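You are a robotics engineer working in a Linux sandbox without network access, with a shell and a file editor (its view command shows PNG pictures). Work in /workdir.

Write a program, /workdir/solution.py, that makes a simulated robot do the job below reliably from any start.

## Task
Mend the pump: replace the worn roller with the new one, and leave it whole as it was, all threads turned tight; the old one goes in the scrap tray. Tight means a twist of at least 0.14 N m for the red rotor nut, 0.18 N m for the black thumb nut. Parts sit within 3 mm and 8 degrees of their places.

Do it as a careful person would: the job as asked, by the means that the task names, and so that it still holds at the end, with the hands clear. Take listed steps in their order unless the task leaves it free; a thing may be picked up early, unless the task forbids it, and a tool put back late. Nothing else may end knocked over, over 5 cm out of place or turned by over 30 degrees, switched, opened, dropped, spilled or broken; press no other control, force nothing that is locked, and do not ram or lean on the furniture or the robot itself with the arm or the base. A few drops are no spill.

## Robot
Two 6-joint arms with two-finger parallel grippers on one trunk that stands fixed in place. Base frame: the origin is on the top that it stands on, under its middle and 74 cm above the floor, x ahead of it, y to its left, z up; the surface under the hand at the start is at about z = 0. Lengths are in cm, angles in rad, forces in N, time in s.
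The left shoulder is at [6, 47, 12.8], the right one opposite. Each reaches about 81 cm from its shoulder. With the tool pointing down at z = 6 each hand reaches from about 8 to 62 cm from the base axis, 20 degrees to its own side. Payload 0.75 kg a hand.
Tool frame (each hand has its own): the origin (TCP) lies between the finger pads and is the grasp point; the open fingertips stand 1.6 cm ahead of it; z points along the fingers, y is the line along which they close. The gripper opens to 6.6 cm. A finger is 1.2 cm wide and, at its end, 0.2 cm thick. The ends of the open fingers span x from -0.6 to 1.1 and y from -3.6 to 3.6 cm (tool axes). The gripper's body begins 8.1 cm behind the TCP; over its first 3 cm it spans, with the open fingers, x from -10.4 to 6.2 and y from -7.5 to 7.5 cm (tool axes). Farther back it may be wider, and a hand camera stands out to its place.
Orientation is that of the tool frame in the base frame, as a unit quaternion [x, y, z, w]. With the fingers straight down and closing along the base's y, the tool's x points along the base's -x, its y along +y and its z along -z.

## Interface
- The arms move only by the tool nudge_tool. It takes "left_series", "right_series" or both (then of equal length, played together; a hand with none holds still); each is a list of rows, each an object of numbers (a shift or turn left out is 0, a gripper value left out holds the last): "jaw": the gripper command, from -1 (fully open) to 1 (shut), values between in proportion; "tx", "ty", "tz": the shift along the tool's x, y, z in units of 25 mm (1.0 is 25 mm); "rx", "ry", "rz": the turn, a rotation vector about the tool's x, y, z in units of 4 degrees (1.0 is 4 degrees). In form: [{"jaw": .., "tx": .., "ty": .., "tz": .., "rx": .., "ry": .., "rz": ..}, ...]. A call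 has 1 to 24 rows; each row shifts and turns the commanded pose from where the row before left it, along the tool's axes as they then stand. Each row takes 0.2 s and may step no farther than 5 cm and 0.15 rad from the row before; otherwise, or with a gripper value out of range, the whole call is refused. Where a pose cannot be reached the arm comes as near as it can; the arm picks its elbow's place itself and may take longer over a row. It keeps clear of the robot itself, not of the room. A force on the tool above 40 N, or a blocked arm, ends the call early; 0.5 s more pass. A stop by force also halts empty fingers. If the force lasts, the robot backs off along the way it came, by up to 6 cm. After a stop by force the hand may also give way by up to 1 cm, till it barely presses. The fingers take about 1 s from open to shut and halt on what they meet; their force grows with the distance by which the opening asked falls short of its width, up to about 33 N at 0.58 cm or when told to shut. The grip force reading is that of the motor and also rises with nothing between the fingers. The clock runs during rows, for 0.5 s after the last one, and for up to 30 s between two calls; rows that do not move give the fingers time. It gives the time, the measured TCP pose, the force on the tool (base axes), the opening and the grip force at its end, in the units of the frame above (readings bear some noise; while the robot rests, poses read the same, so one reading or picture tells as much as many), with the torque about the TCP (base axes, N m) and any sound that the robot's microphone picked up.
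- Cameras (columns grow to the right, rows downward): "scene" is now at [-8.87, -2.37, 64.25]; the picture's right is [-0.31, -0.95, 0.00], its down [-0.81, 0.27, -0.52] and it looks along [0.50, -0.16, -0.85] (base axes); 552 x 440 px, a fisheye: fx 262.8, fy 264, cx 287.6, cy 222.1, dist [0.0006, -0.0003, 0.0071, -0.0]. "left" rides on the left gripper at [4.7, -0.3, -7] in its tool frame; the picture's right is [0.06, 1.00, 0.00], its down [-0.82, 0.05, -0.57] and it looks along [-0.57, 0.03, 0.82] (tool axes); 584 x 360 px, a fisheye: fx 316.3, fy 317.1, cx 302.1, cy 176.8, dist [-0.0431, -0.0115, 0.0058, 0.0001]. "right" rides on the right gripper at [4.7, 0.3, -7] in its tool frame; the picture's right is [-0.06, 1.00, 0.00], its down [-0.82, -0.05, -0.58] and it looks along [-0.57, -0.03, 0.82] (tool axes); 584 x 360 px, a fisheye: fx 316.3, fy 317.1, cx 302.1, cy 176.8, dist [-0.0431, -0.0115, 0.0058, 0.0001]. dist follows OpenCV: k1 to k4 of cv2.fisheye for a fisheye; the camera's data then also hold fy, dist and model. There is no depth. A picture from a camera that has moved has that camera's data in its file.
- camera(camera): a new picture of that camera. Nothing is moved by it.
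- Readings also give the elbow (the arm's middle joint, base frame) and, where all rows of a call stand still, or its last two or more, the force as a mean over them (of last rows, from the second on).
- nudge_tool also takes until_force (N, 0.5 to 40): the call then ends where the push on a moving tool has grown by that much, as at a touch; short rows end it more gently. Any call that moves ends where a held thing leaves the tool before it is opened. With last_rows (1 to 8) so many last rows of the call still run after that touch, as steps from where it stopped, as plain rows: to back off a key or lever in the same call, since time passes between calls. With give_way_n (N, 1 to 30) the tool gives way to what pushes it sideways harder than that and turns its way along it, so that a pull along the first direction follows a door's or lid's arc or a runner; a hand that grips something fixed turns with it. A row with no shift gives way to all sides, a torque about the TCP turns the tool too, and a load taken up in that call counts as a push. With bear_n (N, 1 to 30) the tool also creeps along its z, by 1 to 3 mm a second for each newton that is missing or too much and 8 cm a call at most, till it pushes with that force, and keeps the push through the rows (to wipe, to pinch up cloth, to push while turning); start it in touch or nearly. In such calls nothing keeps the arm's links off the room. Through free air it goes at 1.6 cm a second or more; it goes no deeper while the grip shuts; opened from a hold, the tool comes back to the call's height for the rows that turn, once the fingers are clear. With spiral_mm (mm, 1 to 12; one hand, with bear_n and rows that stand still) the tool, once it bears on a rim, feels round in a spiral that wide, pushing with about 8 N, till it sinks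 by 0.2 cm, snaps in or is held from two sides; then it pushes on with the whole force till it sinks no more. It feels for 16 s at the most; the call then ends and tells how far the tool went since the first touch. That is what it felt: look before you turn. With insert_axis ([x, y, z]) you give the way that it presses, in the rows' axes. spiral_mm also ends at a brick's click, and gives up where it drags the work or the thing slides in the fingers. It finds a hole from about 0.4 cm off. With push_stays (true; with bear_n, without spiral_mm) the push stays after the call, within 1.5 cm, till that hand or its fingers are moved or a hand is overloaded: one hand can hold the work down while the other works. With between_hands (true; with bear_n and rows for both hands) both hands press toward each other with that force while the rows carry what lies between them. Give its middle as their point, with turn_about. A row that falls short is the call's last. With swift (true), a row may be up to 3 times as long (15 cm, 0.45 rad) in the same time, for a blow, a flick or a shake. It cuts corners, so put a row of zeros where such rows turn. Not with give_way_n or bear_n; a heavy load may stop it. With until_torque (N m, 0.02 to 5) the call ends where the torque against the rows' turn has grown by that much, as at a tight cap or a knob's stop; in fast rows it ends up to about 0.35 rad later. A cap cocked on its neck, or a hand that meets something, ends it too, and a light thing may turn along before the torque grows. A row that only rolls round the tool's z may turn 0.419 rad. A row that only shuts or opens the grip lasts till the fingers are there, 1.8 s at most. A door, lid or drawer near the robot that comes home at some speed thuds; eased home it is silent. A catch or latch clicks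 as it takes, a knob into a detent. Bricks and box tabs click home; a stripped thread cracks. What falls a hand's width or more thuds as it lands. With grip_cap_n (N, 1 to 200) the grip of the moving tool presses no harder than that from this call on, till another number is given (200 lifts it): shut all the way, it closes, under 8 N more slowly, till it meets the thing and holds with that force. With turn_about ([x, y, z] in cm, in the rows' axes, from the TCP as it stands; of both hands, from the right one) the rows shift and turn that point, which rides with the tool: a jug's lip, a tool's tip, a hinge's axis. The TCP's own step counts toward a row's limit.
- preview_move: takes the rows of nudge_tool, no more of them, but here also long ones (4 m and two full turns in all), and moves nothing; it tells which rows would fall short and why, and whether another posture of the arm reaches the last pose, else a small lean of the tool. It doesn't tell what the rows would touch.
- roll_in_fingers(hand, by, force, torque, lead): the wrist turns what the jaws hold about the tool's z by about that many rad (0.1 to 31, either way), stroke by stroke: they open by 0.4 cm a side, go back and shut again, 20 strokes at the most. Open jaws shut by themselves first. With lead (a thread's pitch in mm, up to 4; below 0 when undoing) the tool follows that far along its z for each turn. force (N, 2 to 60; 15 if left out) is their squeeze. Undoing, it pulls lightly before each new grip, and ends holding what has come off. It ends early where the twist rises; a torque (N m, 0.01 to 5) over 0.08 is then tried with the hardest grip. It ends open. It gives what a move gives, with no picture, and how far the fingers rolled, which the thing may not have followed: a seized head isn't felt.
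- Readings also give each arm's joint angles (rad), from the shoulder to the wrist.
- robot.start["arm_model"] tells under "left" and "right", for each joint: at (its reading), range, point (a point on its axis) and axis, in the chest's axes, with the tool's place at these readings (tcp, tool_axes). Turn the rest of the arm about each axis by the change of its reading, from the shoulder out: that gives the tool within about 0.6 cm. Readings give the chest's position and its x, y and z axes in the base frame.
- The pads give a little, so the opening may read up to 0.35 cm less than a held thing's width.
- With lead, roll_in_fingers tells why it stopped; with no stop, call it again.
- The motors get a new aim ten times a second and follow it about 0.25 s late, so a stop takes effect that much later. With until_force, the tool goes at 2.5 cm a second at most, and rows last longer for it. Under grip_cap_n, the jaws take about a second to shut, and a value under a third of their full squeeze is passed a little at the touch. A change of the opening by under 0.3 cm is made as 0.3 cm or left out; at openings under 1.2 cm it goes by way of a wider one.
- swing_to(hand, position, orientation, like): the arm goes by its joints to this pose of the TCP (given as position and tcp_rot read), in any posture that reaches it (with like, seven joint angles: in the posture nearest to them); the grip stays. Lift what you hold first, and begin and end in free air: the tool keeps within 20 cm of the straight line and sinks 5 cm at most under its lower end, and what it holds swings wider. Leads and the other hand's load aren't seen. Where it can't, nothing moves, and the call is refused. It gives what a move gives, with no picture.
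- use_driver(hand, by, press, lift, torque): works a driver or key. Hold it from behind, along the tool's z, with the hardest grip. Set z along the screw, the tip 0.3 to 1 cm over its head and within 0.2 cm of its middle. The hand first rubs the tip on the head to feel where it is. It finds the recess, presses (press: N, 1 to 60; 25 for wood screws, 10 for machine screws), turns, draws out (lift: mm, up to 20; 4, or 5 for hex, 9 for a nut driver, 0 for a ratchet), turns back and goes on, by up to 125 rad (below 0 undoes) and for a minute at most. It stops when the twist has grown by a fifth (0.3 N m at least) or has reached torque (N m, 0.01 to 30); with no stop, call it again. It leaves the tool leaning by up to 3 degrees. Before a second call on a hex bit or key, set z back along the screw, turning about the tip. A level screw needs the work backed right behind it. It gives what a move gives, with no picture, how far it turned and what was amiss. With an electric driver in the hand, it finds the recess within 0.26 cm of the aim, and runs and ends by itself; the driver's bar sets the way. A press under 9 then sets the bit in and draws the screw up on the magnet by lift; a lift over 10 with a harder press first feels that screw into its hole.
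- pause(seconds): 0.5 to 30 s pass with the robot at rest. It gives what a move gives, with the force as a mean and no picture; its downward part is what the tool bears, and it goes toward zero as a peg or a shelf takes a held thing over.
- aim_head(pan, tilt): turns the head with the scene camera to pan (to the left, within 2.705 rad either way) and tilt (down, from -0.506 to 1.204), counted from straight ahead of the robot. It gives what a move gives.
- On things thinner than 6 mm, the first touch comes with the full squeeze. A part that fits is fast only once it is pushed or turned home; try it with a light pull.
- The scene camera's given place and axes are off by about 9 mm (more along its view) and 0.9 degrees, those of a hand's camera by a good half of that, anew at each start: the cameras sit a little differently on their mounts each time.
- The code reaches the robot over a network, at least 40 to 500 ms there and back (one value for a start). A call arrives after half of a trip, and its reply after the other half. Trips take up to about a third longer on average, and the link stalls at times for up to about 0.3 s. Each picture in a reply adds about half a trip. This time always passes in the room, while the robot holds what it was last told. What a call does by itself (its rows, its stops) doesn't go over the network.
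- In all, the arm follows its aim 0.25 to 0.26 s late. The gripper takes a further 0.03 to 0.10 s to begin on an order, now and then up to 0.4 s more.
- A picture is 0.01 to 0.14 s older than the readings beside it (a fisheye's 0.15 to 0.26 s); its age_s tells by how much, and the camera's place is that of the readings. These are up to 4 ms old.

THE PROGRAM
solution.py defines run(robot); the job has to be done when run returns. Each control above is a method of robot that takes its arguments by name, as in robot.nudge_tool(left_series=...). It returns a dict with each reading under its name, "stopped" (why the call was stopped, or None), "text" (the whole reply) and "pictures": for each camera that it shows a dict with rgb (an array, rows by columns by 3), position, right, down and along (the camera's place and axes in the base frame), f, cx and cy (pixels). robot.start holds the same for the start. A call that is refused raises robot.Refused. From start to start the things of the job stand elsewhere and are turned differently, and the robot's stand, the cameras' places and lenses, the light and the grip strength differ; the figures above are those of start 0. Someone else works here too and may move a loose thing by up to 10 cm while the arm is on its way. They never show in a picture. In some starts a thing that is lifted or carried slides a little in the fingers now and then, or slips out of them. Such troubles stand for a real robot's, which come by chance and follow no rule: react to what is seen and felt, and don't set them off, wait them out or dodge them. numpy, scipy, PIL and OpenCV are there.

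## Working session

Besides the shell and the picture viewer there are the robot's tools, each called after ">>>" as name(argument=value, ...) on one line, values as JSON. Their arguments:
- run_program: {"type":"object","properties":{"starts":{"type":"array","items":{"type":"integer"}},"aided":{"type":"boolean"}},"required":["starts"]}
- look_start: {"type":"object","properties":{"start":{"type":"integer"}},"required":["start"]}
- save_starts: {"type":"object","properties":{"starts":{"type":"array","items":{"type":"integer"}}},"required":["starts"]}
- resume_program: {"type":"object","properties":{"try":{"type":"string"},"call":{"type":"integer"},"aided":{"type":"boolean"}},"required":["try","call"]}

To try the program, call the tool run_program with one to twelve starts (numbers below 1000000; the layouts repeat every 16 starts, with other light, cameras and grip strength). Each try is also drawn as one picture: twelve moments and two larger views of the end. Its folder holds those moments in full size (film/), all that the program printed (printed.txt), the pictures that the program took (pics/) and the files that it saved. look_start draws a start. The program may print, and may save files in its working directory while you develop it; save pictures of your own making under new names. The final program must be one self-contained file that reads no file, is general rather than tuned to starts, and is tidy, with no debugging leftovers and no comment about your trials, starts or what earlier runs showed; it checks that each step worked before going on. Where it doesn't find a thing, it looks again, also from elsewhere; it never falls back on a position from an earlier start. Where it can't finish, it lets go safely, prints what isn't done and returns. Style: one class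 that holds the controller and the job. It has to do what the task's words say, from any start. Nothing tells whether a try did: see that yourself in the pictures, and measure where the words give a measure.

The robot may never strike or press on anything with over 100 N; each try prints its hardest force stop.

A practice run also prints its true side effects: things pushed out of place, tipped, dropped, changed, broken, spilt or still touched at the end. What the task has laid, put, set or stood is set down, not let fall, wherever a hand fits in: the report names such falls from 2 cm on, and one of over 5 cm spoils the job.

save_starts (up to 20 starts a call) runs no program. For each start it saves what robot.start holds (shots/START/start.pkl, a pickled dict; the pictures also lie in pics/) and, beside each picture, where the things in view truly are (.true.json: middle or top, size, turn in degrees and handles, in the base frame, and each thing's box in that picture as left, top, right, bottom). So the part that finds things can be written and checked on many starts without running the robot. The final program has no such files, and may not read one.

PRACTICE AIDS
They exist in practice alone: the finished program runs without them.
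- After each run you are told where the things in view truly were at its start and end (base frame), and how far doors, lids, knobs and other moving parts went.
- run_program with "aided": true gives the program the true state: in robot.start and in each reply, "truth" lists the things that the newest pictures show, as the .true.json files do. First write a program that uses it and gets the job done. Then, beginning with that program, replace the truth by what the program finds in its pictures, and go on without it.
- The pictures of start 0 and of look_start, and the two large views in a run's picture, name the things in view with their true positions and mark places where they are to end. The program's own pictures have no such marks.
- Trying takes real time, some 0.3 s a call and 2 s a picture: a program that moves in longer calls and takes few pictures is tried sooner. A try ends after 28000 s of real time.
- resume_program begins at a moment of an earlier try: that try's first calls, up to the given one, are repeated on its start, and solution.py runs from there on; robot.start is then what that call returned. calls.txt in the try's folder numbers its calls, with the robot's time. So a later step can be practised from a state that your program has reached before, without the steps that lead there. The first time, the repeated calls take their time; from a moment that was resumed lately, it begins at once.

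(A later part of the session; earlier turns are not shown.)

```bash
cd /workdir && cat src/c_parts.py
```

```text
# ---------------------------------------------------------------- the pump and its parts

POSTS = (np.array([0.0, 6.0]), np.array([0.0, -6.0]))
PIN_CIRCLE = 1.9
PINS = [PIN_CIRCLE * np.array([np.cos(angle), np.sin(angle)]) for angle in np.arange(4) * np.pi / 2]
FRAME = [slab((5.5, 7.5), 0.25, -0.25, 5.0, "steel", weight=0.4, bevel=0.25),
         slab((1.2, 9.9), 0.1, 0.0, 0.4), cylinder(4.0, 5.0, 8.4, "dark", arc=0.98, weight=0.5),
         cylinder(2.8, 5.0, 6.2), cylinder(2.75, 6.2, 8.4), cylinder(0.3, 8.4, 10.3)]
for post in POSTS:
    FRAME += [cylinder(0.7, 5.0, 11.3, at=post), cylinder(0.3, 11.3, 13.1, at=post)]
TRAY = [slab((4.25, 5.5), 0.8, 0.0, 2.8)]
TRAY_FLOOR = 0.4
THREAD = 0.6
PITCH = 0.1
ANY_YAW = np.radians(np.arange(-180, 180, 15))


def make_part(name, solids, colour, width, seat, **details):
    """A part, with its origin under its middle.

    It first meets its pin entry above where it comes to rest. The TCP takes it grip above its origin and ahead
    beyond its axis. It looks the same when turned by period (0 if round), and is then gripped at one
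    of yaws. A nut is tight from the twist tight on.
    """
    return SimpleNamespace(**{"ahead": 0.0, "period": 0.0, "yaws": ANY_YAW, "tight": None, **details},
                           name=name, solids=solids, colour=colour, width=width, seat=pose(seat), place=pose(seat),
                           height=max(solid.top for solid in solids), area=3.3 * np.prod(solids[0].half), state="fitted")


def make_nut(name, colour, seat, tight):
    head, insert = ("red", "not red") if colour == "red" else ("dark", "light")
    solids = [cylinder(1.33, 0.6, 1.8, head, weight=0.12), cylinder(0.8, 0.0, 0.6),
              cylinder(0.8, 1.8, 1.8, insert), cylinder(0.31, 1.8, 1.8, "dark", weight=0.5)]
    return make_part(name, solids, colour, 2.7, seat, entry=0.4, grip=2.25, tight=tight)


def make_roller(name, colour):
    solids = [cylinder(0.85, 0.03, 2.14, "any"), cylinder(0.82, 2.2, 2.2, "any", weight=0.5),
              cylinder(0.35, 2.12, 2.12, "dark", weight=0.3)]
    return make_part(name, solids, colour, 1.7, (0, 0, 6.2), entry=2.9, grip=2.5, ahead=0.25)


def make_parts():
    parts = [make_nut("left thumb nut", "black", (*POSTS[0], 12.1), 0.18),
             make_nut("right thumb nut", "black", (*POSTS[1], 12.1), 0.18),
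             make_part("guard", [slab((2.69, 7.49), 0.8, 0.0, 0.78, "amber")], "amber", 5.4, (0, 0, 11.3),
                       entry=1.8, grip=1.6, ahead=0.2, period=np.pi, yaws=np.radians([-90, 90])),
             make_nut("rotor nut", "red", (0, 0, 9.3), 0.14),
             make_part("disc", [cylinder(2.71, 0.0, 0.8, "blue")], "blue", 5.4, (0, 0, 8.5),
                       entry=1.8, grip=1.75, ahead=0.2, period=np.pi / 2, yaws=np.radians([-135, -45, 45, 135])),
             make_roller("worn roller", "brown"), make_roller("new roller", "white")]
    parts[-1].state, parts[-1].place = "loose", None
    return {part.name: part for part in parts}


def grasp_at(part, place, yaw, lean=0.0):
    """The tool's pose to take an upright part, with the yaw counted from the part's."""
    tip = pointing_down(place[:3, 3] + UP * (part.grip - 1.6), heading(place) + yaw, lean)
    return tip @ pose([-part.ahead, 0, -1.6])


def rotor_solids(bare=None):
    """The rollers and pins in the rotor's frame; one pin may be bare."""
    solids = [cylinder(0.75, 6.2, 8.5), cylinder(0.3, 8.5, 10.3)]
    for index, pin in enumerate(PINS):
        solids.append(cylinder(0.2, 9.1, 9.1, "any", pin, weight=0.5))
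        if index == bare:
            solids.append(cylinder(0.28, 6.2, 9.0, "any", pin))
        else:
            solids += [cylinder(0.85, 6.2, 8.4, at=pin), cylinder(0.28, 8.4, 9.0, at=pin),
                       cylinder(0.85, 8.4, 8.4, "any", pin, weight=0.5), cylinder(0.43, 8.4, 8.4, "any", pin, weight=0.5)]
    return solids


def hole_yaw(view, disc):
    """By how much, within an eighth of a turn, the pin holes are turned from a disc's axes."""
    angles = np.arange(120) * 2 * np.pi / 120
    rings = np.stack([np.c_[radius * np.cos(angles), radius * np.sin(angles), np.full(120, 0.8)]
                      for radius in PIN_CIRCLE + np.linspace(-0.35, 0.35, 7)], 1)
    colours = np.log(sample(view.rgb, pixels_of(view, apply(disc, rings))) + 10)
    face = np.median(colours[(np.arange(120)[:, None] + np.arange(-14, 15)) % 120], axis=(1, 2))
    holes = np.clip(np.linalg.norm(colours - face[:, None], axis=-1) - 0.06, 0, 0.12).sum(1)
    return np.angle(holes @ np.exp(4j * angles)) / 4


def gripper_points(opening):
    """Points on the fingers, the gripper's body, its bracket and the wrist, in the tool's frame."""
    points = [[x, side * min(opening / 2 + y, 7.5), 1.6 - back] for side in (-1, 1) for back in (0, 1, 2, 3.5, 5, 7)
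              for x in (-0.2 - 0.37 * back, 0.9 + 0.3 * back) for y in (0.1 * back, 0.3 + 0.6 * back)]
    for z in (-8.1, -11.0):
        points += [[x, y, z] for x in np.linspace(-4, 6.2, 7) for y in np.linspace(-7.5, 7.5, 9)]
        points += [[x, y, z] for x in np.linspace(-10.4, -5.5, 4) for y in np.linspace(-4, 4, 5)]
    points += [[x, y, -6.0] for x in (3.2, 6.2) for y in (-2, 0, 2)]
    points += [[5 * np.cos(angle), 5 * np.sin(angle), z] for angle in np.arange(8) * np.pi / 4 for z in (-15, -19, -23)]
    return np.array(points)
```

```bash
cd /workdir && cat src/d_ctrl.py
```

```text
# ---------------------------------------------------------------- the controller and the job

FULL_OPENING = 6.6
ROLL_LIMIT = 2.95
TRAVEL_HEIGHT = 17.5
HEAD_AIMS = ((0.0, 1.0), (-0.5, 1.1), (0.5, 1.1))
LEANS = np.radians([0, 15, -15, 28, -28])
TRIES = 5
# Errors that are learnt: the pump's x, y and yaw, then for each arm six joint offsets, two sags and
# the camera's mount.
ARM_SPREAD = np.r_[0.03, 0.02, 0.02, 0.07, 0.05, 0.04, 0.004, 0.004, [0.5] * 3, [0.008] * 3]
LOCAL_SPREAD = scatter(0.04, 0.04, 0.04, 0.002, 0.002, 0.002)
# By how much a joint's command leads it while it moves down or up, with the hand 40 cm out.
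LEADS = np.array([[-4, -38, -16, -4, -7, -5], [4, -2, 3, 4, 7, 5]]) / 1000
# Nearer to its shoulder than this, the hand makes the upper arm lean back, where a wall may be.
LEAST_STRETCH = 30.0


def jaw_for(opening):
    return float(np.clip(1 - 2 * opening / FULL_OPENING, -1, 1))


class PumpMender:
    """Drives the arms and does the job. A step that goes wrong raises a RuntimeError and is tried anew."""

    def __init__(self, robot):
        self.robot = robot
        self.reading = robot.start
        self.parts = make_parts()
        self.leaflet = pose([7, 0, 0])
        self.tray = None
        self.rotor = np.eye(4)
        self.worn_pin = None
        self.setbacks = 0
        self.free = np.zeros(GRID.shape[:2], bool)
        self.errors = np.r_[30.0, 0.0, 0.0, np.zeros(2 * len(ARM_SPREAD))]
        self.scene_fix = inv(self.pump_pose())
        self.spread = np.diag(np.r_[1.5, 1.5, 0.03, ARM_SPREAD, ARM_SPREAD] ** 2)
        self.arms = {}
        for index, hand in enumerate(HANDS):
            self.arms[hand] = SimpleNamespace(
                chain=make_chain(robot.start["arm_model"][hand], robot.start["chest position"]),
                slot=3 + index * len(ARM_SPREAD) + np.arange(len(ARM_SPREAD)),
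                mount=inv(self.read_pose(hand)) @ make_view(robot.start["pictures"][hand]).given,
                command=None, leads=LEADS.copy(), local=np.eye(4), holds=None, grasp=None, unsure=False,
                mounted=False, resting=False)

    # ------------------------------------------------------------ readings and their errors

    def call(self, control, **arguments):
        self.reading = getattr(self.robot, control)(**arguments)
        return self.reading

    def read_pose(self, hand):
        return pose(self.reading[hand + "_position"], Rotation.from_quat(self.reading[hand + "_tcp_rot"]).as_matrix())

    def angles(self, hand):
        return np.array(self.reading[hand + "_joint angles"])[JOINTS]

    def opening(self, hand):
        return self.reading[hand + "_gripper_width"]

    def pump_pose(self, errors=None):
        errors = self.errors if errors is None else errors
        return pose([errors[0], errors[1], 0], UP * errors[2])

    def joint_errors(self, hand, angles, errors):
        own = errors[self.arms[hand].slot]
        levers = -forward(self.arms[hand].chain, angles)[1][2, 1:3]
        return own[:6] + np.r_[0, own[6:8] * (levers - [45, 33]) / 10, 0, 0, 0]

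    def modelled(self, hand, read, errors):
        """Where the tool is by the learnt errors, when it is read at this pose."""
        chain, angles = self.arms[hand].chain, self.angles(hand)
        true = forward(chain, angles + self.joint_errors(hand, angles, errors))[0]
        return inv(self.pump_pose(errors)) @ true @ inv(forward(chain, angles)[0]) @ read

    def tool(self, hand):
        return self.modelled(hand, self.read_pose(hand), self.errors) @ self.arms[hand].local

    def mount(self, hand, errors=None):
        errors = self.errors if errors is None else errors
        return self.arms[hand].mount @ twist(errors[self.arms[hand].slot[8:]])

    def angles_for(self, hand, goal, near=None, least_bend=0.24):
        """The joint readings at which the tool truly has this pose, and by how much they miss it."""
        arm = self.arms[hand]
        near = self.angles(hand) if near is None else near
        goal = self.pump_pose() @ goal @ inv(arm.local)
        true, miss = inverse(arm.chain, goal, near + self.errors[arm.slot[:6]], least_bend)
        return true - self.joint_errors(hand, true, self.errors), miss

    def aim(self, hand):
        """The joint angles that are commanded."""
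        arm = self.arms[hand]
        return inverse(arm.chain, arm.command, self.angles(hand), 0.1)[0]

    # ------------------------------------------------------------ moving

    def leads(self, hand, angles):
        """The band of leads within which the joints stick; the shoulder's grows with its load."""
        arm = self.arms[hand]
        return arm.leads * [1, -forward(arm.chain, angles)[1][2, 1] / 40, 1, 1, 1, 1]

    def rows(self, start, poses, jaw=None):
        rows = []
        for goal in poses:
            step = untwist(inv(start) @ goal) / np.repeat([2.5, np.radians(4)], 3)
            rows.append(dict(zip(("tx", "ty", "tz", "rx", "ry", "rz"), map(float, step))))
            if jaw is not None:
                rows[-1]["jaw"] = jaw_for(jaw)
            start = goal
        return rows

    def send(self, hand, poses, jaw=None, **options):
        """Commands these poses (as read, base frame) one after the other."""
        arm = self.arms[hand]
        steps, start = [], arm.command
        for goal in poses:
            way = gap(start, goal)
            count = int(max(np.linalg.norm(way[:3]) / 4.5, np.linalg.norm(way[3:]) / 0.145)) + 1
            steps += [moved(start, way * (index + 1) / count) for index in range(count)]
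            start = goal
        rows = self.rows(arm.command, steps, jaw)
        arm.command = start
        for first in range(0, len(rows), 24):
            reply = self.call("nudge_tool", **{hand + "_series": rows[first:first + 24]}, **options)
            if reply["stopped"] or "out of reach" in reply["text"]:
                arm.command = None
                break
        if arm.holds and self.opening(hand) < 0.7 * self.parts[arm.holds].width:
            self.lose(hand)
        if reply["stopped"]:
            raise RuntimeError(f"the {hand} arm was stopped: {reply['stopped']}")
        return arm.command is not None

    def resume_command(self, hand):
        """Commands the pose at which the arm stays as it is."""
        arm = self.arms[hand]
        angles, _ = inverse(arm.chain, self.read_pose(hand), self.angles(hand))
        angles = angles + self.leads(hand, angles).mean(0)
        angles[2] = max(angles[2], 0.3)
        command = forward(arm.chain, angles)[0]
        self.call("swing_to", hand=hand, position=command[:3, 3].tolist(),
                  orientation=Rotation.from_matrix(command[:3, :3]).as_quat().tolist(),
                  like=np.insert(angles, 2, 0.0).tolist())
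        arm.command = command

    def move(self, hand, *goals, jaw=None, pace=3.0, **options):
        """Goes through these poses on straight lines, with the joints' friction made up for."""
        arm = self.arms[hand]
        if arm.command is None:
            self.resume_command(hand)
        start, arm.resting = self.tool(hand), False
        angles = self.angles_for(hand, start)[0]
        lead = self.aim(hand) - angles
        poses, run = [], np.zeros(6)
        for goal in goals:
            roll = wrapped(self.angles_for(hand, goal, angles)[0][5])
            spin = (np.clip(roll, -ROLL_LIMIT, ROLL_LIMIT) - angles[5]) * arm.chain.sense
            goal = rolled(goal, (np.clip(roll, -ROLL_LIMIT, ROLL_LIMIT) - roll) * arm.chain.sense)
            way = gap(start, rolled(goal, -spin))
            count = int(max(np.linalg.norm(way[:3]) / pace, (np.linalg.norm(way[3:]) + abs(spin)) / 0.14)) + 1
            for part in np.arange(1, count + 1) / count:
                wanted = self.angles_for(hand, rolled(moved(start, way * part), spin * part), angles)[0]
                step, angles = wanted - angles, wanted
                run = np.where(run * step > 0, run + step, step)
                low, high = self.leads(hand, angles)
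                if np.linalg.norm(way[:3]) < 1.2:
                    low, high = np.minimum(low, lead), np.maximum(high, lead)
                lead = np.clip(lead + 6 * step, low, high)
                poses.append(forward(arm.chain, angles + lead)[0])
            start = goal
        if not self.send(hand, poses + poses[-1:], jaw, **options):
            return False
        lead = angles + lead - inverse(arm.chain, self.read_pose(hand), self.angles(hand))[0]
        for joint in np.flatnonzero((np.abs(run) > 0.04) & (angles[2] > 0.7)):
            side = int(run[joint] > 0)
            change = np.clip(lead[joint] - self.leads(hand, angles)[side, joint], -0.006, 0.006)
            arm.leads[side, joint] += 0.3 * change
        return True

    def trim(self, hand, goal, point=(0, 0, 0), within=0.05, tries=5):
        """Brings a point of the tool over its goal with the wrist alone, which sticks the least."""
        arm = self.arms[hand]
        for attempt in range(tries):
            error = gap(self.tool(hand) @ pose(point), goal @ pose(point))
            self.note("   trim", hand, np.round(10 * error[:3], 1), np.round(np.degrees(error[3:]), 1), np.round(1000 * (self.aim(hand) - self.angles(hand)), 1))  # DEV
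            if np.linalg.norm(error[:2]) < within * (1 + 0.25 * attempt):
                return True
            if arm.command is None or np.linalg.norm(error[:2]) > 0.4:
                self.move(hand, goal)
                continue
            angles, aim = self.angles(hand), self.aim(hand)
            tool, jacobian = forward(arm.chain, angles)
            levers = jacobian[:3, 3:5] + np.cross(jacobian[3:, 3:5].T, tool[:3, :3] @ point).T
            steps = np.linalg.solve(levers[:2], (self.pump_pose()[:3, :3] @ error[:3])[:2])
            for joint, step in zip((3, 4), steps):
                if abs(step) > 0.001:
                    edge = angles[joint] + 0.8 * arm.leads[int(step > 0), joint]
                    aim[joint] = step + (max if step > 0 else min)(aim[joint], edge)
            self.send(hand, [forward(arm.chain, aim)[0]] * 2)
        return False

    def ease(self, hand):
        """Takes the load off an arm that presses on something."""
        arm = self.arms[hand]
        if arm.command is None:
            self.resume_command(hand)
        else:
            angles = self.angles(hand)
            self.send(hand, [forward(arm.chain, angles + self.leads(hand, angles).mean(0))[0]])

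    def roll(self, hand):
        """The wrist's angle, clockwise from above."""
        return self.angles(hand)[5] * self.arms[hand].chain.sense

    def twirl(self, hand, roll, opening, place=None, rate=0.41, **options):
        """Sets the fingers, then turns the wrist alone to this angle.

        The other joints creep meanwhile; given a place, they are made to creep toward it.
        """
        arm = self.arms[hand]
        if arm.command is None:
            self.resume_command(hand)
        angles, aim = self.angles(hand), self.aim(hand)
        if place is not None:
            wanted = self.angles_for(hand, pointing_down(place, yaw_of(self.tool(hand))))[0]
            low, high = self.leads(hand, angles)
            aim[:5] = (angles + np.clip((low + high) / 2 + 3 * (wanted - angles), low, high))[:5]
        start, angle = forward(arm.chain, aim)[0], roll - aim[5] * arm.chain.sense
        count = int(abs(angle) / rate) + 1
        rows = self.rows(arm.command, [start]) * (place is not None) + [{"jaw": jaw_for(opening)}]
        rows += [{"rz": float(angle / count / np.radians(4))}] * count
        reply = self.call("nudge_tool", **{hand + "_series": rows}, **options)
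        arm.command = None if reply["stopped"] or "out of reach" in reply["text"] else rolled(start, angle)
        return reply

    def set_jaw(self, hand, opening, **options):
        self.call("nudge_tool", **{hand + "_series": [{"jaw": jaw_for(opening)}]}, **options)
        return self.opening(hand)

    # ------------------------------------------------------------ looking

    def picture(self, hand):
        """A picture from a hand, with the camera's and the tool's pose and the fingers masked."""
        arm = self.arms[hand]
        view = make_view(self.robot.camera(camera=hand)["pictures"][hand])
        view.hand, view.read = hand, view.given @ inv(arm.mount)
        view.opening = self.opening(hand)
        self.place_view(view)
        self.keep(view)  # DEV
        return view

    def place_view(self, view):
        view.tool = self.modelled(view.hand, view.read, self.errors) @ self.arms[view.hand].local
        view.camera = view.tool @ self.mount(view.hand)
        from_tool, view.hidden = inv(self.mount(view.hand)), 0 * view.hidden
        for side in (-1, 1):
            wedge = np.vstack([FINGER_TIP, FINGER_INNER_EDGE, FINGER_OUTER_EDGE, [-3.0, 0.8, -6.0], [2.0, 0.5, -6.0]])
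            root = [[x, y, z] for x, z in ((2.1, -2.7), (3.0, -4.0), (0, -6.0)) for y in (0.4, 4.5)]
            hide(view, apply(from_tool, on_finger(wedge, side, view.opening)))
            hide(view, apply(from_tool, on_finger(root, side, view.opening)))

    def learn(self, predict, hand, view, edges_from, floor, span=0, least=(40, 0.55), shifts=()):
        """Fits an outline whose pose in the camera's frame follows from the errors, and updates these."""
        expected = predict(self.errors)
        jacobian = np.zeros((6, len(self.errors)))
        for index in np.r_[0:3, self.arms[hand].slot]:
            nearby = predict(self.errors + 1e-5 * np.eye(len(self.errors))[index])
            jacobian[:, index] = untwist(inv(expected) @ nearby) / 1e-5
        spread = jacobian @ self.spread @ jacobian.T + floor
        starts = [expected]
        if span:
            before, after = slide(view, edges_from(inv(expected)[:3, 3]), expected, span)
            starts = [pose(turn=np.cross(before, after)) @ expected, pose(10 * (after - before)) @ expected]
            starts += [shifted(expected, shift) for shift in shifts]
        reaches = (12, 8, 5, 3, 2) if span else (5, 3, 2)
        best = max((fit(view, edges_from, expected, spread, start, reaches) for start in starts), key=lambda f: f.count)
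        step, known = untwist(inv(expected) @ best.placed), np.linalg.inv(spread)
        self.note("   learn", hand, best.count, round(best.share, 2), "maha", round(step @ known @ step, 1), view=view, fit=best)  # DEV
        if best.count < least[0] or best.share < least[1] or step @ known @ step > 80:
            return None
        gain = self.spread @ jacobian.T @ known
        self.errors = self.errors + gain @ step
        self.spread = self.spread - gain @ (spread - best.spread) @ gain.T
        return best.placed

    def learn_mount(self, view):
        """Finds how the camera sits on the hand from the fingers' outline."""
        bare = SimpleNamespace(**{**vars(view), "hidden": 0 * view.hidden})
        placed = self.learn(lambda errors: inv(self.mount(view.hand, errors)), view.hand, bare,
                            lambda eye: finger_outline(view.opening), scatter(0.01, 0.01, 0.01, 0.001, 0.001, 0.001),
                            span=40, least=(88, 0.88), shifts=0.5 * (np.array(list(np.ndindex(3, 3, 3))) - 1))
        self.place_view(view)
        return placed is not None

    def pump_solids(self):
        """The pump as it now is; the parts on it have some play, and count for less."""
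        return FRAME + [solid for part in self.parts.values() if part.state == "fitted" and "roller" not in part.name
                        for solid in set_at(part.solids, part.place[:3, 3], 0.6)]

    def past_load(self, view):
        """The picture with what its hand holds masked."""
        arm = self.arms[view.hand]
        return without(view, self.parts[arm.holds].solids, view.tool @ arm.grasp) if arm.holds else view

    def sight_pump(self, view, span=0):
        """Corrects the arm's pose by the pump's outline in its picture."""
        hand, arm, solids = view.hand, self.arms[view.hand], self.pump_solids()
        carry = view.tool[:3, :3]
        lever = np.block([[carry, np.cross(view.tool[:3, 3], carry.T).T], [np.zeros((3, 3)), carry]])
        placed = self.learn(lambda errors: inv(self.modelled(hand, view.read, errors) @ self.mount(hand, errors)),
                            hand, self.past_load(view), lambda eye: outline(solids, eye), lever @ LOCAL_SPREAD @ lever.T, span)
        if placed is None:
            return False
        arm.local = inv(self.modelled(hand, view.read, self.errors)) @ inv(placed) @ inv(self.mount(hand))
        self.note("   local", np.round(10 * gap(view.tool, inv(placed) @ inv(self.mount(hand)))[:3], 1), np.round(10 * arm.local[:3, 3], 1), np.round(np.degrees(rotvec(arm.local[:3, :3])), 2))  # DEV
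        self.place_view(view)
        return True

    def sight_rotor(self, view, bare=None, search=False):
        """Measures how the rotor is turned."""
        starts = [rolled(self.rotor, angle) for angle in np.radians(np.arange(-45, 45, 6) if search else [-10, -5, 5, 10])]
        found = match(self.past_load(view), rotor_solids(bare), self.rotor, scatter(0.03, 0.03, 0.03, 0.001, 0.001, 0.1),
                      starts=starts)
        self.note("   rotor", round(np.degrees(heading(found.place)), 1), found.count, round(found.share, 2), view=view, fit=found)  # DEV
        if found.count < 40 or found.share < 0.62:
            return False
        self.rotor = pose(turn=UP * heading(found.place))
        return True

    def sight_part(self, view, part, guess, spread, span=8, starts=()):
        """The part's pose if it is seen near the guess."""
        found = match(view, part.solids, guess, spread, span, starts)
        self.note("   part", part.name, np.round(found.place[:3, 3], 2), "tilt", round(np.degrees(tilt(found.place)), 1), found.count, round(found.share, 2), view=view, fit=found)  # DEV
        if found.count < 20 or found.share < 0.66:
            return None
        return rolled(found.place, hole_yaw(view, found.place)) if part.name == "disc" else found.place

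    def check_load(self, view):
        """Measures how the held part sits in the fingers, and gives its pose."""
        arm = self.arms[view.hand]
        part, spread = self.parts[arm.holds], scatter(0.3, 0.3, 0.3, 0.1, 0.1, 0.03)
        place = self.sight_part(view, part, view.tool @ arm.grasp, spread)
        if place is None:
            slid = [view.tool @ pose([x, 0, 1.3 + z], [0, pivot, 0]) @ pose([0, 0, -1.3]) @ arm.grasp
                    for x in (-0.5, 0, 0.5) for z in (-0.5, 0, 0.5) for pivot in (-0.5, -0.2, 0, 0.2, 0.5)]
            place = self.sight_part(view, part, view.tool @ arm.grasp, 9 * spread, 12, slid)
        if place is None:
            arm.unsure = True
            raise RuntimeError(f"the {part.name} doesn't sit in the fingers as it should")
        arm.grasp, arm.unsure = inv(view.tool) @ place, False
        self.note("   grasp", np.round(10 * arm.grasp[:3, 3], 1), np.round(np.degrees(arm.grasp[:2, 2]), 1))  # DEV
        return place

    def lose(self, hand):
        arm = self.arms[hand]
        part, arm.holds = self.parts[arm.holds], None
        part.state, part.place = "lost", self.tool(hand) @ arm.grasp
        raise RuntimeError(f"the {part.name} slipped out of the fingers")

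    def scene_view(self):
        view = make_view(self.robot.camera(camera="scene")["pictures"]["scene"])
        view.camera = self.scene_fix @ view.given
        ball = 6.0 * unit(np.array(list(np.ndindex(3, 3, 3))) - 1.0)
        for hand, arm in self.arms.items():
            tool = self.tool(hand)
            joints = [*apply(inv(self.pump_pose()), [arm.chain.points[0], self.reading[hand + "_elbow"]]),
                      apply(tool, -19 * UP)]
            links = [np.vstack([start + ball, end + ball]) for start, end in zip(joints, joints[1:])]
            load = [apply(tool @ arm.grasp, corners(self.parts[arm.holds].solids))] if arm.holds else []
            for points in links + load + [apply(tool, 1.15 * gripper_points(FULL_OPENING))]:
                hide(view, apply(inv(view.camera), points))
        self.keep(view)  # DEV
        return view

    def bench_masks(self, view, height):
        """What a picture shows of the bench, without the pump, the robot and the leaflet."""
        masks = bench_map(without(view, self.pump_solids() + self.robot_solids(7.0)), height)
        before = apply(inv(self.leaflet), np.dstack([GRID, 0 * GRID[..., 0]]))
        before = (before[..., 0] < 0.3 * height) | grown(masks["bench"], 10) & (np.abs(before[..., 1]) > 15)
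        return {name: mask & before for name, mask in masks.items()}

    def robot_solids(self, up_to=40.0):
        feet = [cylinder(11.0, 0.0, 12.0, at=(3, side * 47)) for side in (-1, 1)]
        return set_at([cylinder(5.5, 0.0, 7.0), cylinder(3.0, 0.0, up_to)] + feet, inv(self.pump_pose())[:3, 3])
```

```bash
cd /workdir && sed -n 1,330p src/e_job.py
```

```text
    # ------------------------------------------------------------ choosing poses

    def shoulder(self, hand):
        return apply(inv(self.pump_pose()), self.arms[hand].chain.points[0])[:2]

    def stretch(self, hand, place):
        return np.linalg.norm(np.asarray(place)[:2] - self.shoulder(hand))

    def bearing(self, hand, place):
        """The yaw at which the wrist is in the middle of its range."""
        return np.arctan2(*(np.asarray(place)[:2] - self.shoulder(hand))[::-1])

    def nearer_hand(self, place):
        return min(HANDS, key=lambda hand: self.stretch(hand, place))

    def reaches(self, hand, goal):
        """Whether the arm can come down to this pose from the height of travel."""
        angles, miss = self.angles_for(hand, goal, least_bend=0.5)
        if miss > 0.05 or abs(wrapped(angles[5])) > ROLL_LIMIT:
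            return False
        return self.angles_for(hand, raised(goal, TRAVEL_HEIGHT - goal[2, 3]), angles)[1] < 0.3

    def clearance(self, goal, opening, but=None):
        """How near the gripper comes to other things on its way down to this pose."""
        points = apply(goal, gripper_points(opening))
        lowest = points[points[:, 2] > goal[2, 3] + 1.0, 2].min(), points[gripper_points(opening)[:, 2] < -5.5, 2].min()
        things = [(self.pump_solids() + self.robot_solids(), np.eye(4))]
        things += [(part.solids[:1], part.place) for part in self.parts.values()
                   if part.state == "loose" and part.place is not None and part is not but]
        if self.tray is not None and but is not self.parts["worn roller"]:
            things.append((TRAY, self.tray))
        gaps = [distance(solid, apply(inv(place), points)).min() for solids, place in things for solid in solids]
        board = apply(inv(self.leaflet), points)
        return min(*gaps, min(lowest), (0.87 * (0.55 * board[:, 2] - board[:, 0]) + np.maximum(np.abs(board[:, 1]) - 30, 0)).min())

    def choose(self, options, opening=None, but=None):
        """The cheapest of some (cost, hand, pose) that is in reach and, given an opening, clear."""
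        rated = []
        for cost, hand, goal in options:
            if self.stretch(hand, goal[:3, 3]) > 70:
                continue
            roll = wrapped(self.bearing(hand, goal[:3, 3]) - yaw_of(goal))
            cost += 0.1 * abs(roll - self.roll(hand)) + 0.1 * abs(roll)
            room = 9.0 if opening is None else self.clearance(goal, opening, but)
            if room > -0.2:
                rated.append((cost + 3 * max(1.5 - room, 0) ** 2, hand, goal))
        for _, hand, goal in sorted(rated, key=lambda option: option[0]):
            if self.reaches(hand, goal):
                return hand, goal
        return None, None

    def grasps(self, part, place, hand):
        """Ways to take an upright part from the bench; those that suit this hand's next step cost least."""
        return [((0 if other == hand else 6) + (6 + 4 * abs(lean) if lean else 0), other, grasp_at(part, place, yaw, lean))
                for other in HANDS for lean in (LEANS[:1] if part.period and self.stretch(other, place[:3, 3]) < 50 else LEANS)
                for yaw in part.yaws]

    def placings(self, hand, place, keep_yaw=False):
        """The tool's poses that bring what it holds to this place, turned in any way that looks the same."""
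        arm = self.arms[hand]
        period = self.parts[arm.holds].period
        yaws = np.arange(0, 2 * np.pi - 0.1, period) if period else ANY_YAW
        return [(5.0 * (keep_yaw and yaw != 0), hand, rolled(place, yaw) @ inv(arm.grasp)) for yaw in yaws]

    # ------------------------------------------------------------ getting about

    def travel(self, hand, goal, opening=None):
        """Goes up, across and down, once the other arm is out of the way."""
        self.rest(HANDS[hand == "left"])
        self.cross(hand, goal, opening)

    def cross(self, hand, goal, opening=None):
        now = self.tool(hand)
        if apart(now, goal) < 1.5 and np.linalg.norm(gap(now, goal)[3:]) < 0.25:
            poses = [raised(goal, now[2, 3] - goal[2, 3])] * bool(now[2, 3] > goal[2, 3] + 1)
        else:
            start, end = (raised(frame, max(TRAVEL_HEIGHT - frame[2, 3], 0)) for frame in (now, goal))
            middle = moved(start, gap(start, end) / 2)
            away = np.r_[middle[:2, 3] - self.shoulder(hand), 0]
            lacking = LEAST_STRETCH - np.linalg.norm(away)
            poses = [start] * bool(start[2, 3] > now[2, 3] + 0.3) + [shifted(middle, lacking * unit(away))] * bool(lacking > 2)
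            poses += [end] * bool(end[2, 3] > goal[2, 3] + 0.3)
        for _ in range(2):
            if self.move(hand, *poses, goal, jaw=opening, pace=3.5):
                return
            poses = poses[-1:] if apart(self.tool(hand), goal) > 1.5 else []

    def rest(self, hand):
        if not self.arms[hand].resting:
            place = apply(inv(self.pump_pose()), [33, 32 if hand == "left" else -32, 25])
            self.cross(hand, pointing_down(place))
            self.arms[hand].resting = True

    def look_from(self, hand, place, yaw):
        """A picture from over this place, or from as near to it as the arm comes."""
        away = np.asarray(place[:2]) - self.shoulder(hand)
        stretch = np.clip(np.linalg.norm(away), LEAST_STRETCH, 61.5 - 0.45 * place[2])
        place = np.r_[self.shoulder(hand) + stretch * unit(away), place[2]]
        self.travel(hand, pointing_down(place, yaw), None if self.arms[hand].holds else FULL_OPENING)
        return self.picture(hand)

    # ------------------------------------------------------------ finding things

    def find_pump(self):
        for hand in HANDS:
            self.rest(hand)
        for pan, down in HEAD_AIMS:
            self.call("aim_head", pan=pan, tilt=down)
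            view = self.scene_view()
            fits = [match(view, self.pump_solids(), pose(patch[:3, 3]), scatter(2, 2, 0.7, 0.012, 0.012, 0.03), 10)
                    for patch in patches(bench_map(view, 12.0), "amber", self.parts["guard"].area)]
            best = max(fits, key=lambda found: found.count, default=None)
            self.note("pump", best and (best.count, best.share, best.place[:3, 3]), view=view, fit=best)  # DEV
            if best and best.count > 80 and best.share > 0.5:
                self.errors[:2] = (inv(self.scene_fix) @ best.place)[:2, 3]
                view.camera = inv(best.placed)
                self.scene_fix = view.camera @ inv(view.given)
                foot = leaflet_foot(bench_map(without(view, self.pump_solids()), 0.0))
                self.leaflet = self.leaflet if foot is None else foot
                self.sight_tray(view)
                self.sight_bench(view)
                self.note("leaflet", foot is not None and (foot[0, 3], np.degrees(heading(foot))), "tray", self.tray is not None and self.tray[:2, 3])  # DEV
                return
        raise RuntimeError("the pump isn't to be seen")

    def calibrate(self, hand):
        """Learns an arm's errors from the fingers and from the pump, seen from several sides."""
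        side = 1 if hand == "left" else -1
        before = self.errors.copy(), self.spread.copy()
        lift, seen = self.setbacks * 1.0, 0
        for x, y, z, yaw in ((-8, 5, 21, 0.0), (-3, 4, 19, 0.0), (-5, 8, 18, -0.8), (-1, 9, 18, -1.4), (-3, 5, 19, 0.5)):
            view = self.look_from(hand, [x - lift, side * y, z + lift + 1.5 * (not seen)], side * yaw)
            if not self.arms[hand].mounted:
                self.arms[hand].mounted = self.learn_mount(view)
            seen += self.sight_pump(view, 16 if seen else 60)
        if seen < 4 or not self.arms[hand].mounted:
            (self.errors, self.spread), self.arms[hand].local, self.arms[hand].mounted = before, np.eye(4), False
            raise RuntimeError(f"the {hand} hand's camera doesn't make out the pump")

    def sight_tray(self, view):
        found = patches(self.bench_masks(view, 2.0), "yellow", 90.0)
        if found:
            self.tray = found[0] if self.tray is None else min(found, key=lambda patch: apart(patch, self.tray))
        return bool(found)

    def sight_bench(self, view):
        """Notes where the bench is bare."""
        masks = self.bench_masks(view, 0.0)
        self.free = np.where(masks["seen"], masks["bench"], self.free)

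    def survey(self, at_once=False):
        """Pictures of the bench from one place after another; the first may be taken with the arms as they are."""
        if at_once:
            yield self.scene_view()
        for hand in HANDS:
            self.rest(hand)
        yield self.scene_view()
        for x, y in ((5, 0), (4, -18), (4, 18), (-9, -12), (-9, 12), (-20, -18), (-20, 18), (-8, -30)):
            hand = self.nearer_hand([x, y])
            yield self.look_from(hand, [x, y + (4 if hand == "left" else -4), TRAVEL_HEIGHT + 0.5], 0.0)

    def patches_of(self, view, part, near):
        """Where a picture shows something like this part, nearest first."""
        others = [other.place for other in self.parts.values()
                  if other is not part and other.state == "loose" and other.place is not None]
        found = patches(self.bench_masks(view, 0.7 * part.height), part.colour, part.area)
        found = [patch for patch in found if all(apart(patch, other) > 1.5 for other in others)]
        turns = [wrapped(heading(patch) - heading(near), np.pi) * (part.name == "guard") for patch in found]
        found = [pose(patch[:3, 3], UP * (heading(near) + turn)) for patch, turn in zip(found, turns)]
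        return sorted(found, key=lambda patch: apart(patch, near))

    def likely_places(self, part):
        near, tried = np.eye(4) if part.place is None else part.place, []
        if part.state == "loose" and part.place is not None:
            yield part.place
        part.place = None
        for view in self.survey():
            for patch in self.patches_of(view, part, near)[:3]:
                if sum(apart(patch, other) < 2 for other in tried) < 2:
                    tried.append(patch)
                    yield patch

    def find(self, part, hand):
        """Brings a hand over a loose part, and measures where the part stands."""
        for guess in self.likely_places(part):
            taker, goal = self.choose(self.grasps(part, guess, hand), self.room_for(part), part)
            self.note(" guess", part.name, guess[:2, 3], taker)  # DEV
            if taker is None:
                continue
            self.travel(taker, raised(goal, 7), FULL_OPENING)
            view = self.picture(taker)
            for patch in self.patches_of(view, part, guess)[:2] + [guess]:
                starts = [patch @ pose([0, step, 0]) for step in (-3, -1.5, 1.5, 3)] * (part.name == "guard")
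                place = self.sight_part(view, part, patch, scatter(1.5, 1.5, 0.3, 0.008, 0.008, 0.1), 14, starts)
                if place is not None:
                    part.state, part.place = "loose", place
                    return
        raise RuntimeError(f"the {part.name} isn't to be found")

    def room_at(self, part, yaw):
        """For each place on the bench, how far the part would lie from other things."""
        free = self.free.copy()
        for other in self.parts.values():
            if other.state == "loose" and other.place is not None:
                free &= plan_distance(other.solids[0], apply(inv(other.place), np.dstack([GRID, 0 * self.free]))) > 0.5
        room = cv2.distanceTransform(free.astype(np.uint8), cv2.DIST_L2, 5) * CELL
        ends = np.ptp(part.solids[0].half) / CELL * np.array([-np.sin(yaw), np.cos(yaw)])
        return np.min([np.roll(room, np.round(side * ends).astype(int), (0, 1)) for side in (-1, 0, 1)], 0) - part.width / 2

    def free_place(self, hand, taker):
        """The tool's pose to set what it holds down on bare bench, within easy reach of the taker too."""
        part = self.parts[self.arms[hand].holds]
        view = self.scene_view()
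        self.sight_tray(view)
        self.sight_bench(view)
        spots, now, options = GRID[::4, ::4].reshape(-1, 2), self.tool(hand)[:2, 3], []
        stretches = np.array([np.linalg.norm(spots - self.shoulder(other), axis=1) for other in (hand, taker)])
        handy = (stretches.max(0) < 54) & (stretches.min(0) > LEAST_STRETCH) & (spots[:, 0] > 9 - self.errors[0])
        for yaw in np.radians([0, 45, 90, -45] if part.name == "guard" else [0]):
            room = self.room_at(part, yaw)[::4, ::4].ravel()
            costs = np.linalg.norm(spots - now, axis=1) + 6 * np.maximum(4.0 - room, 0) + np.maximum(spots[:, 0], 0)
            options += [(costs[index] + 3 * abs(yaw), *spots[index], yaw) for index in np.flatnonzero(handy & (room > 1.3))]
        for _, x, y, yaw in sorted(options)[::3][:60]:
            place = pose([x, y, 0], UP * yaw)
            goal = self.choose(self.placings(hand, place, bool(part.period)), self.room_for(part))[1]
            if goal is not None and self.clearance(goal, self.room_for(part)) > 1.0:
                return goal
        raise RuntimeError(f"there is no room for the {part.name}")

    # ------------------------------------------------------------ taking and putting down

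    def room_for(self, part):
        """The opening with which the fingers pass round a part."""
        return min(part.width + 1.3, FULL_OPENING)

    def holder(self, part):
        return next((hand for hand in HANDS if self.arms[hand].holds == part.name), None)

    def grip(self, hand, part):
        if abs(self.set_jaw(hand, 0, grip_cap_n=200) - part.width) > 0.4:
            self.set_jaw(hand, self.room_for(part))
            raise RuntimeError(f"the fingers missed the {part.name}")

    def take(self, hand, part):
        arm = self.arms[hand]
        arm.holds, arm.grasp, arm.unsure, part.state = part.name, inv(self.tool(hand)) @ part.place, False, "held"

    def let_go(self, hand, state, keep_shut=False):
        arm = self.arms[hand]
        part = self.parts[arm.holds]
        part.state, part.place, arm.holds = state, self.tool(hand) @ arm.grasp, None
        if not keep_shut:
            self.ease(hand)
            self.set_jaw(hand, min(part.width + 1.0, FULL_OPENING))

    def settle(self, hand, goal):
        """Makes up for what a move to this pose has missed, first in height and then sideways."""
        for _ in range(2):
            error = gap(self.tool(hand), goal)
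            self.note("   close", np.round(10 * error[:3], 1), np.round(np.degrees(error[3:]), 1))  # DEV
            if -0.2 < error[2] < 0.3:
                break
            self.move(hand, raised(goal, 0.5 * error[2]), pace=0.5)
        self.trim(hand, goal, within=0.12, tries=3)

    def pick_up(self, part, hand):
        """Takes a loose part from the bench, with this hand if it can, and tells which hand has it."""
        self.find(part, hand)
        hand, goal = self.choose(self.grasps(part, part.place, hand), self.room_for(part), part)
        if hand is None:
            raise RuntimeError(f"the fingers can't get at the {part.name}")
        yaw, lean = yaw_of(goal) - heading(part.place), np.arcsin(-goal[2, 0])
        heights = (2.5, 0.0)
        if apart(self.tool(hand), goal) > 1.5 or np.linalg.norm(gap(self.tool(hand), goal)[3:]) > 0.25:
            heights = (6.0, *heights)
        for height in heights:
            goal = raised(grasp_at(part, part.place, yaw, lean), height)
            if height > 3:
                self.travel(hand, goal, self.room_for(part))
            else:
                self.move(hand, goal, jaw=self.room_for(part), pace=1.0)
            doubt = 1.0 if height > 3 else 0.4
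            place = self.sight_part(self.picture(hand), part, part.place, scatter(doubt, doubt, 0.3, 0.008, 0.008, 0.04),
                                    int(24 * doubt))
            if place is None and (height or not self.setbacks):
                raise RuntimeError(f"the {part.name} is no longer where it was")
            part.place = part.place if place is None else place
        self.settle(hand, grasp_at(part, part.place, yaw, lean))
        self.grip(hand, part)
        self.take(hand, part)
        self.move(hand, raised(self.tool(hand), 3), pace=1.5)
        self.check_load(self.picture(hand))
        return hand

    def lower(self, hand, goal, state):
        """Sets what the hand holds down, where the tool has this pose, and draws the hand up."""
        arm = self.arms[hand]
        place = goal @ arm.grasp
        if not arm.unsure:
            self.check_load(self.picture(hand))
        goal = place @ inv(arm.grasp)
        goal = raised(goal, max(place[2, 3] - apply(goal, gripper_points(self.opening(hand)))[:, 2].min(), 0))
        self.move(hand, raised(goal, 1.2), pace=1.5)
        for depth in (0.25, 0.6):
            self.move(hand, raised(goal, -depth), pace=0.4)
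            self.note("   lowered", np.round(10 * gap(goal, self.tool(hand))[:3], 1), self.reading[hand + "_ft_force"])  # DEV
            if self.tool(hand)[2, 3] < goal[2, 3] + 0.15 or self.reading[hand + "_ft_force"][2] > 12:
                break
        self.let_go(hand, state)
        self.move(hand, raised(self.tool(hand), 5), pace=1.5)

    def set_aside(self, part, taker):
        """Puts a held part on the bench, where this hand can take it."""
        hand = self.holder(part)
        goal = self.free_place(hand, taker)
        self.travel(hand, raised(goal, 4))
        self.lower(hand, goal, "loose")
        part.place = pose([*part.place[:2, 3], 0], UP * heading(part.place))

    def holds_well(self, hand):
        """Whether the hand holds its part straight and by its middle."""
        arm = self.arms[hand]
        part = self.parts[arm.holds]
        askew, off = np.pi - tilt(arm.grasp), abs(arm.grasp[0, 3] - part.ahead)
        return not arm.unsure and (askew < 0.1 and off < 0.25 if part.tight else askew < 0.17 and off < 0.7)

    def fetch(self, part, hand):
        """Sees to it that this hand has a good hold of the part."""
        for _ in range(4):
```

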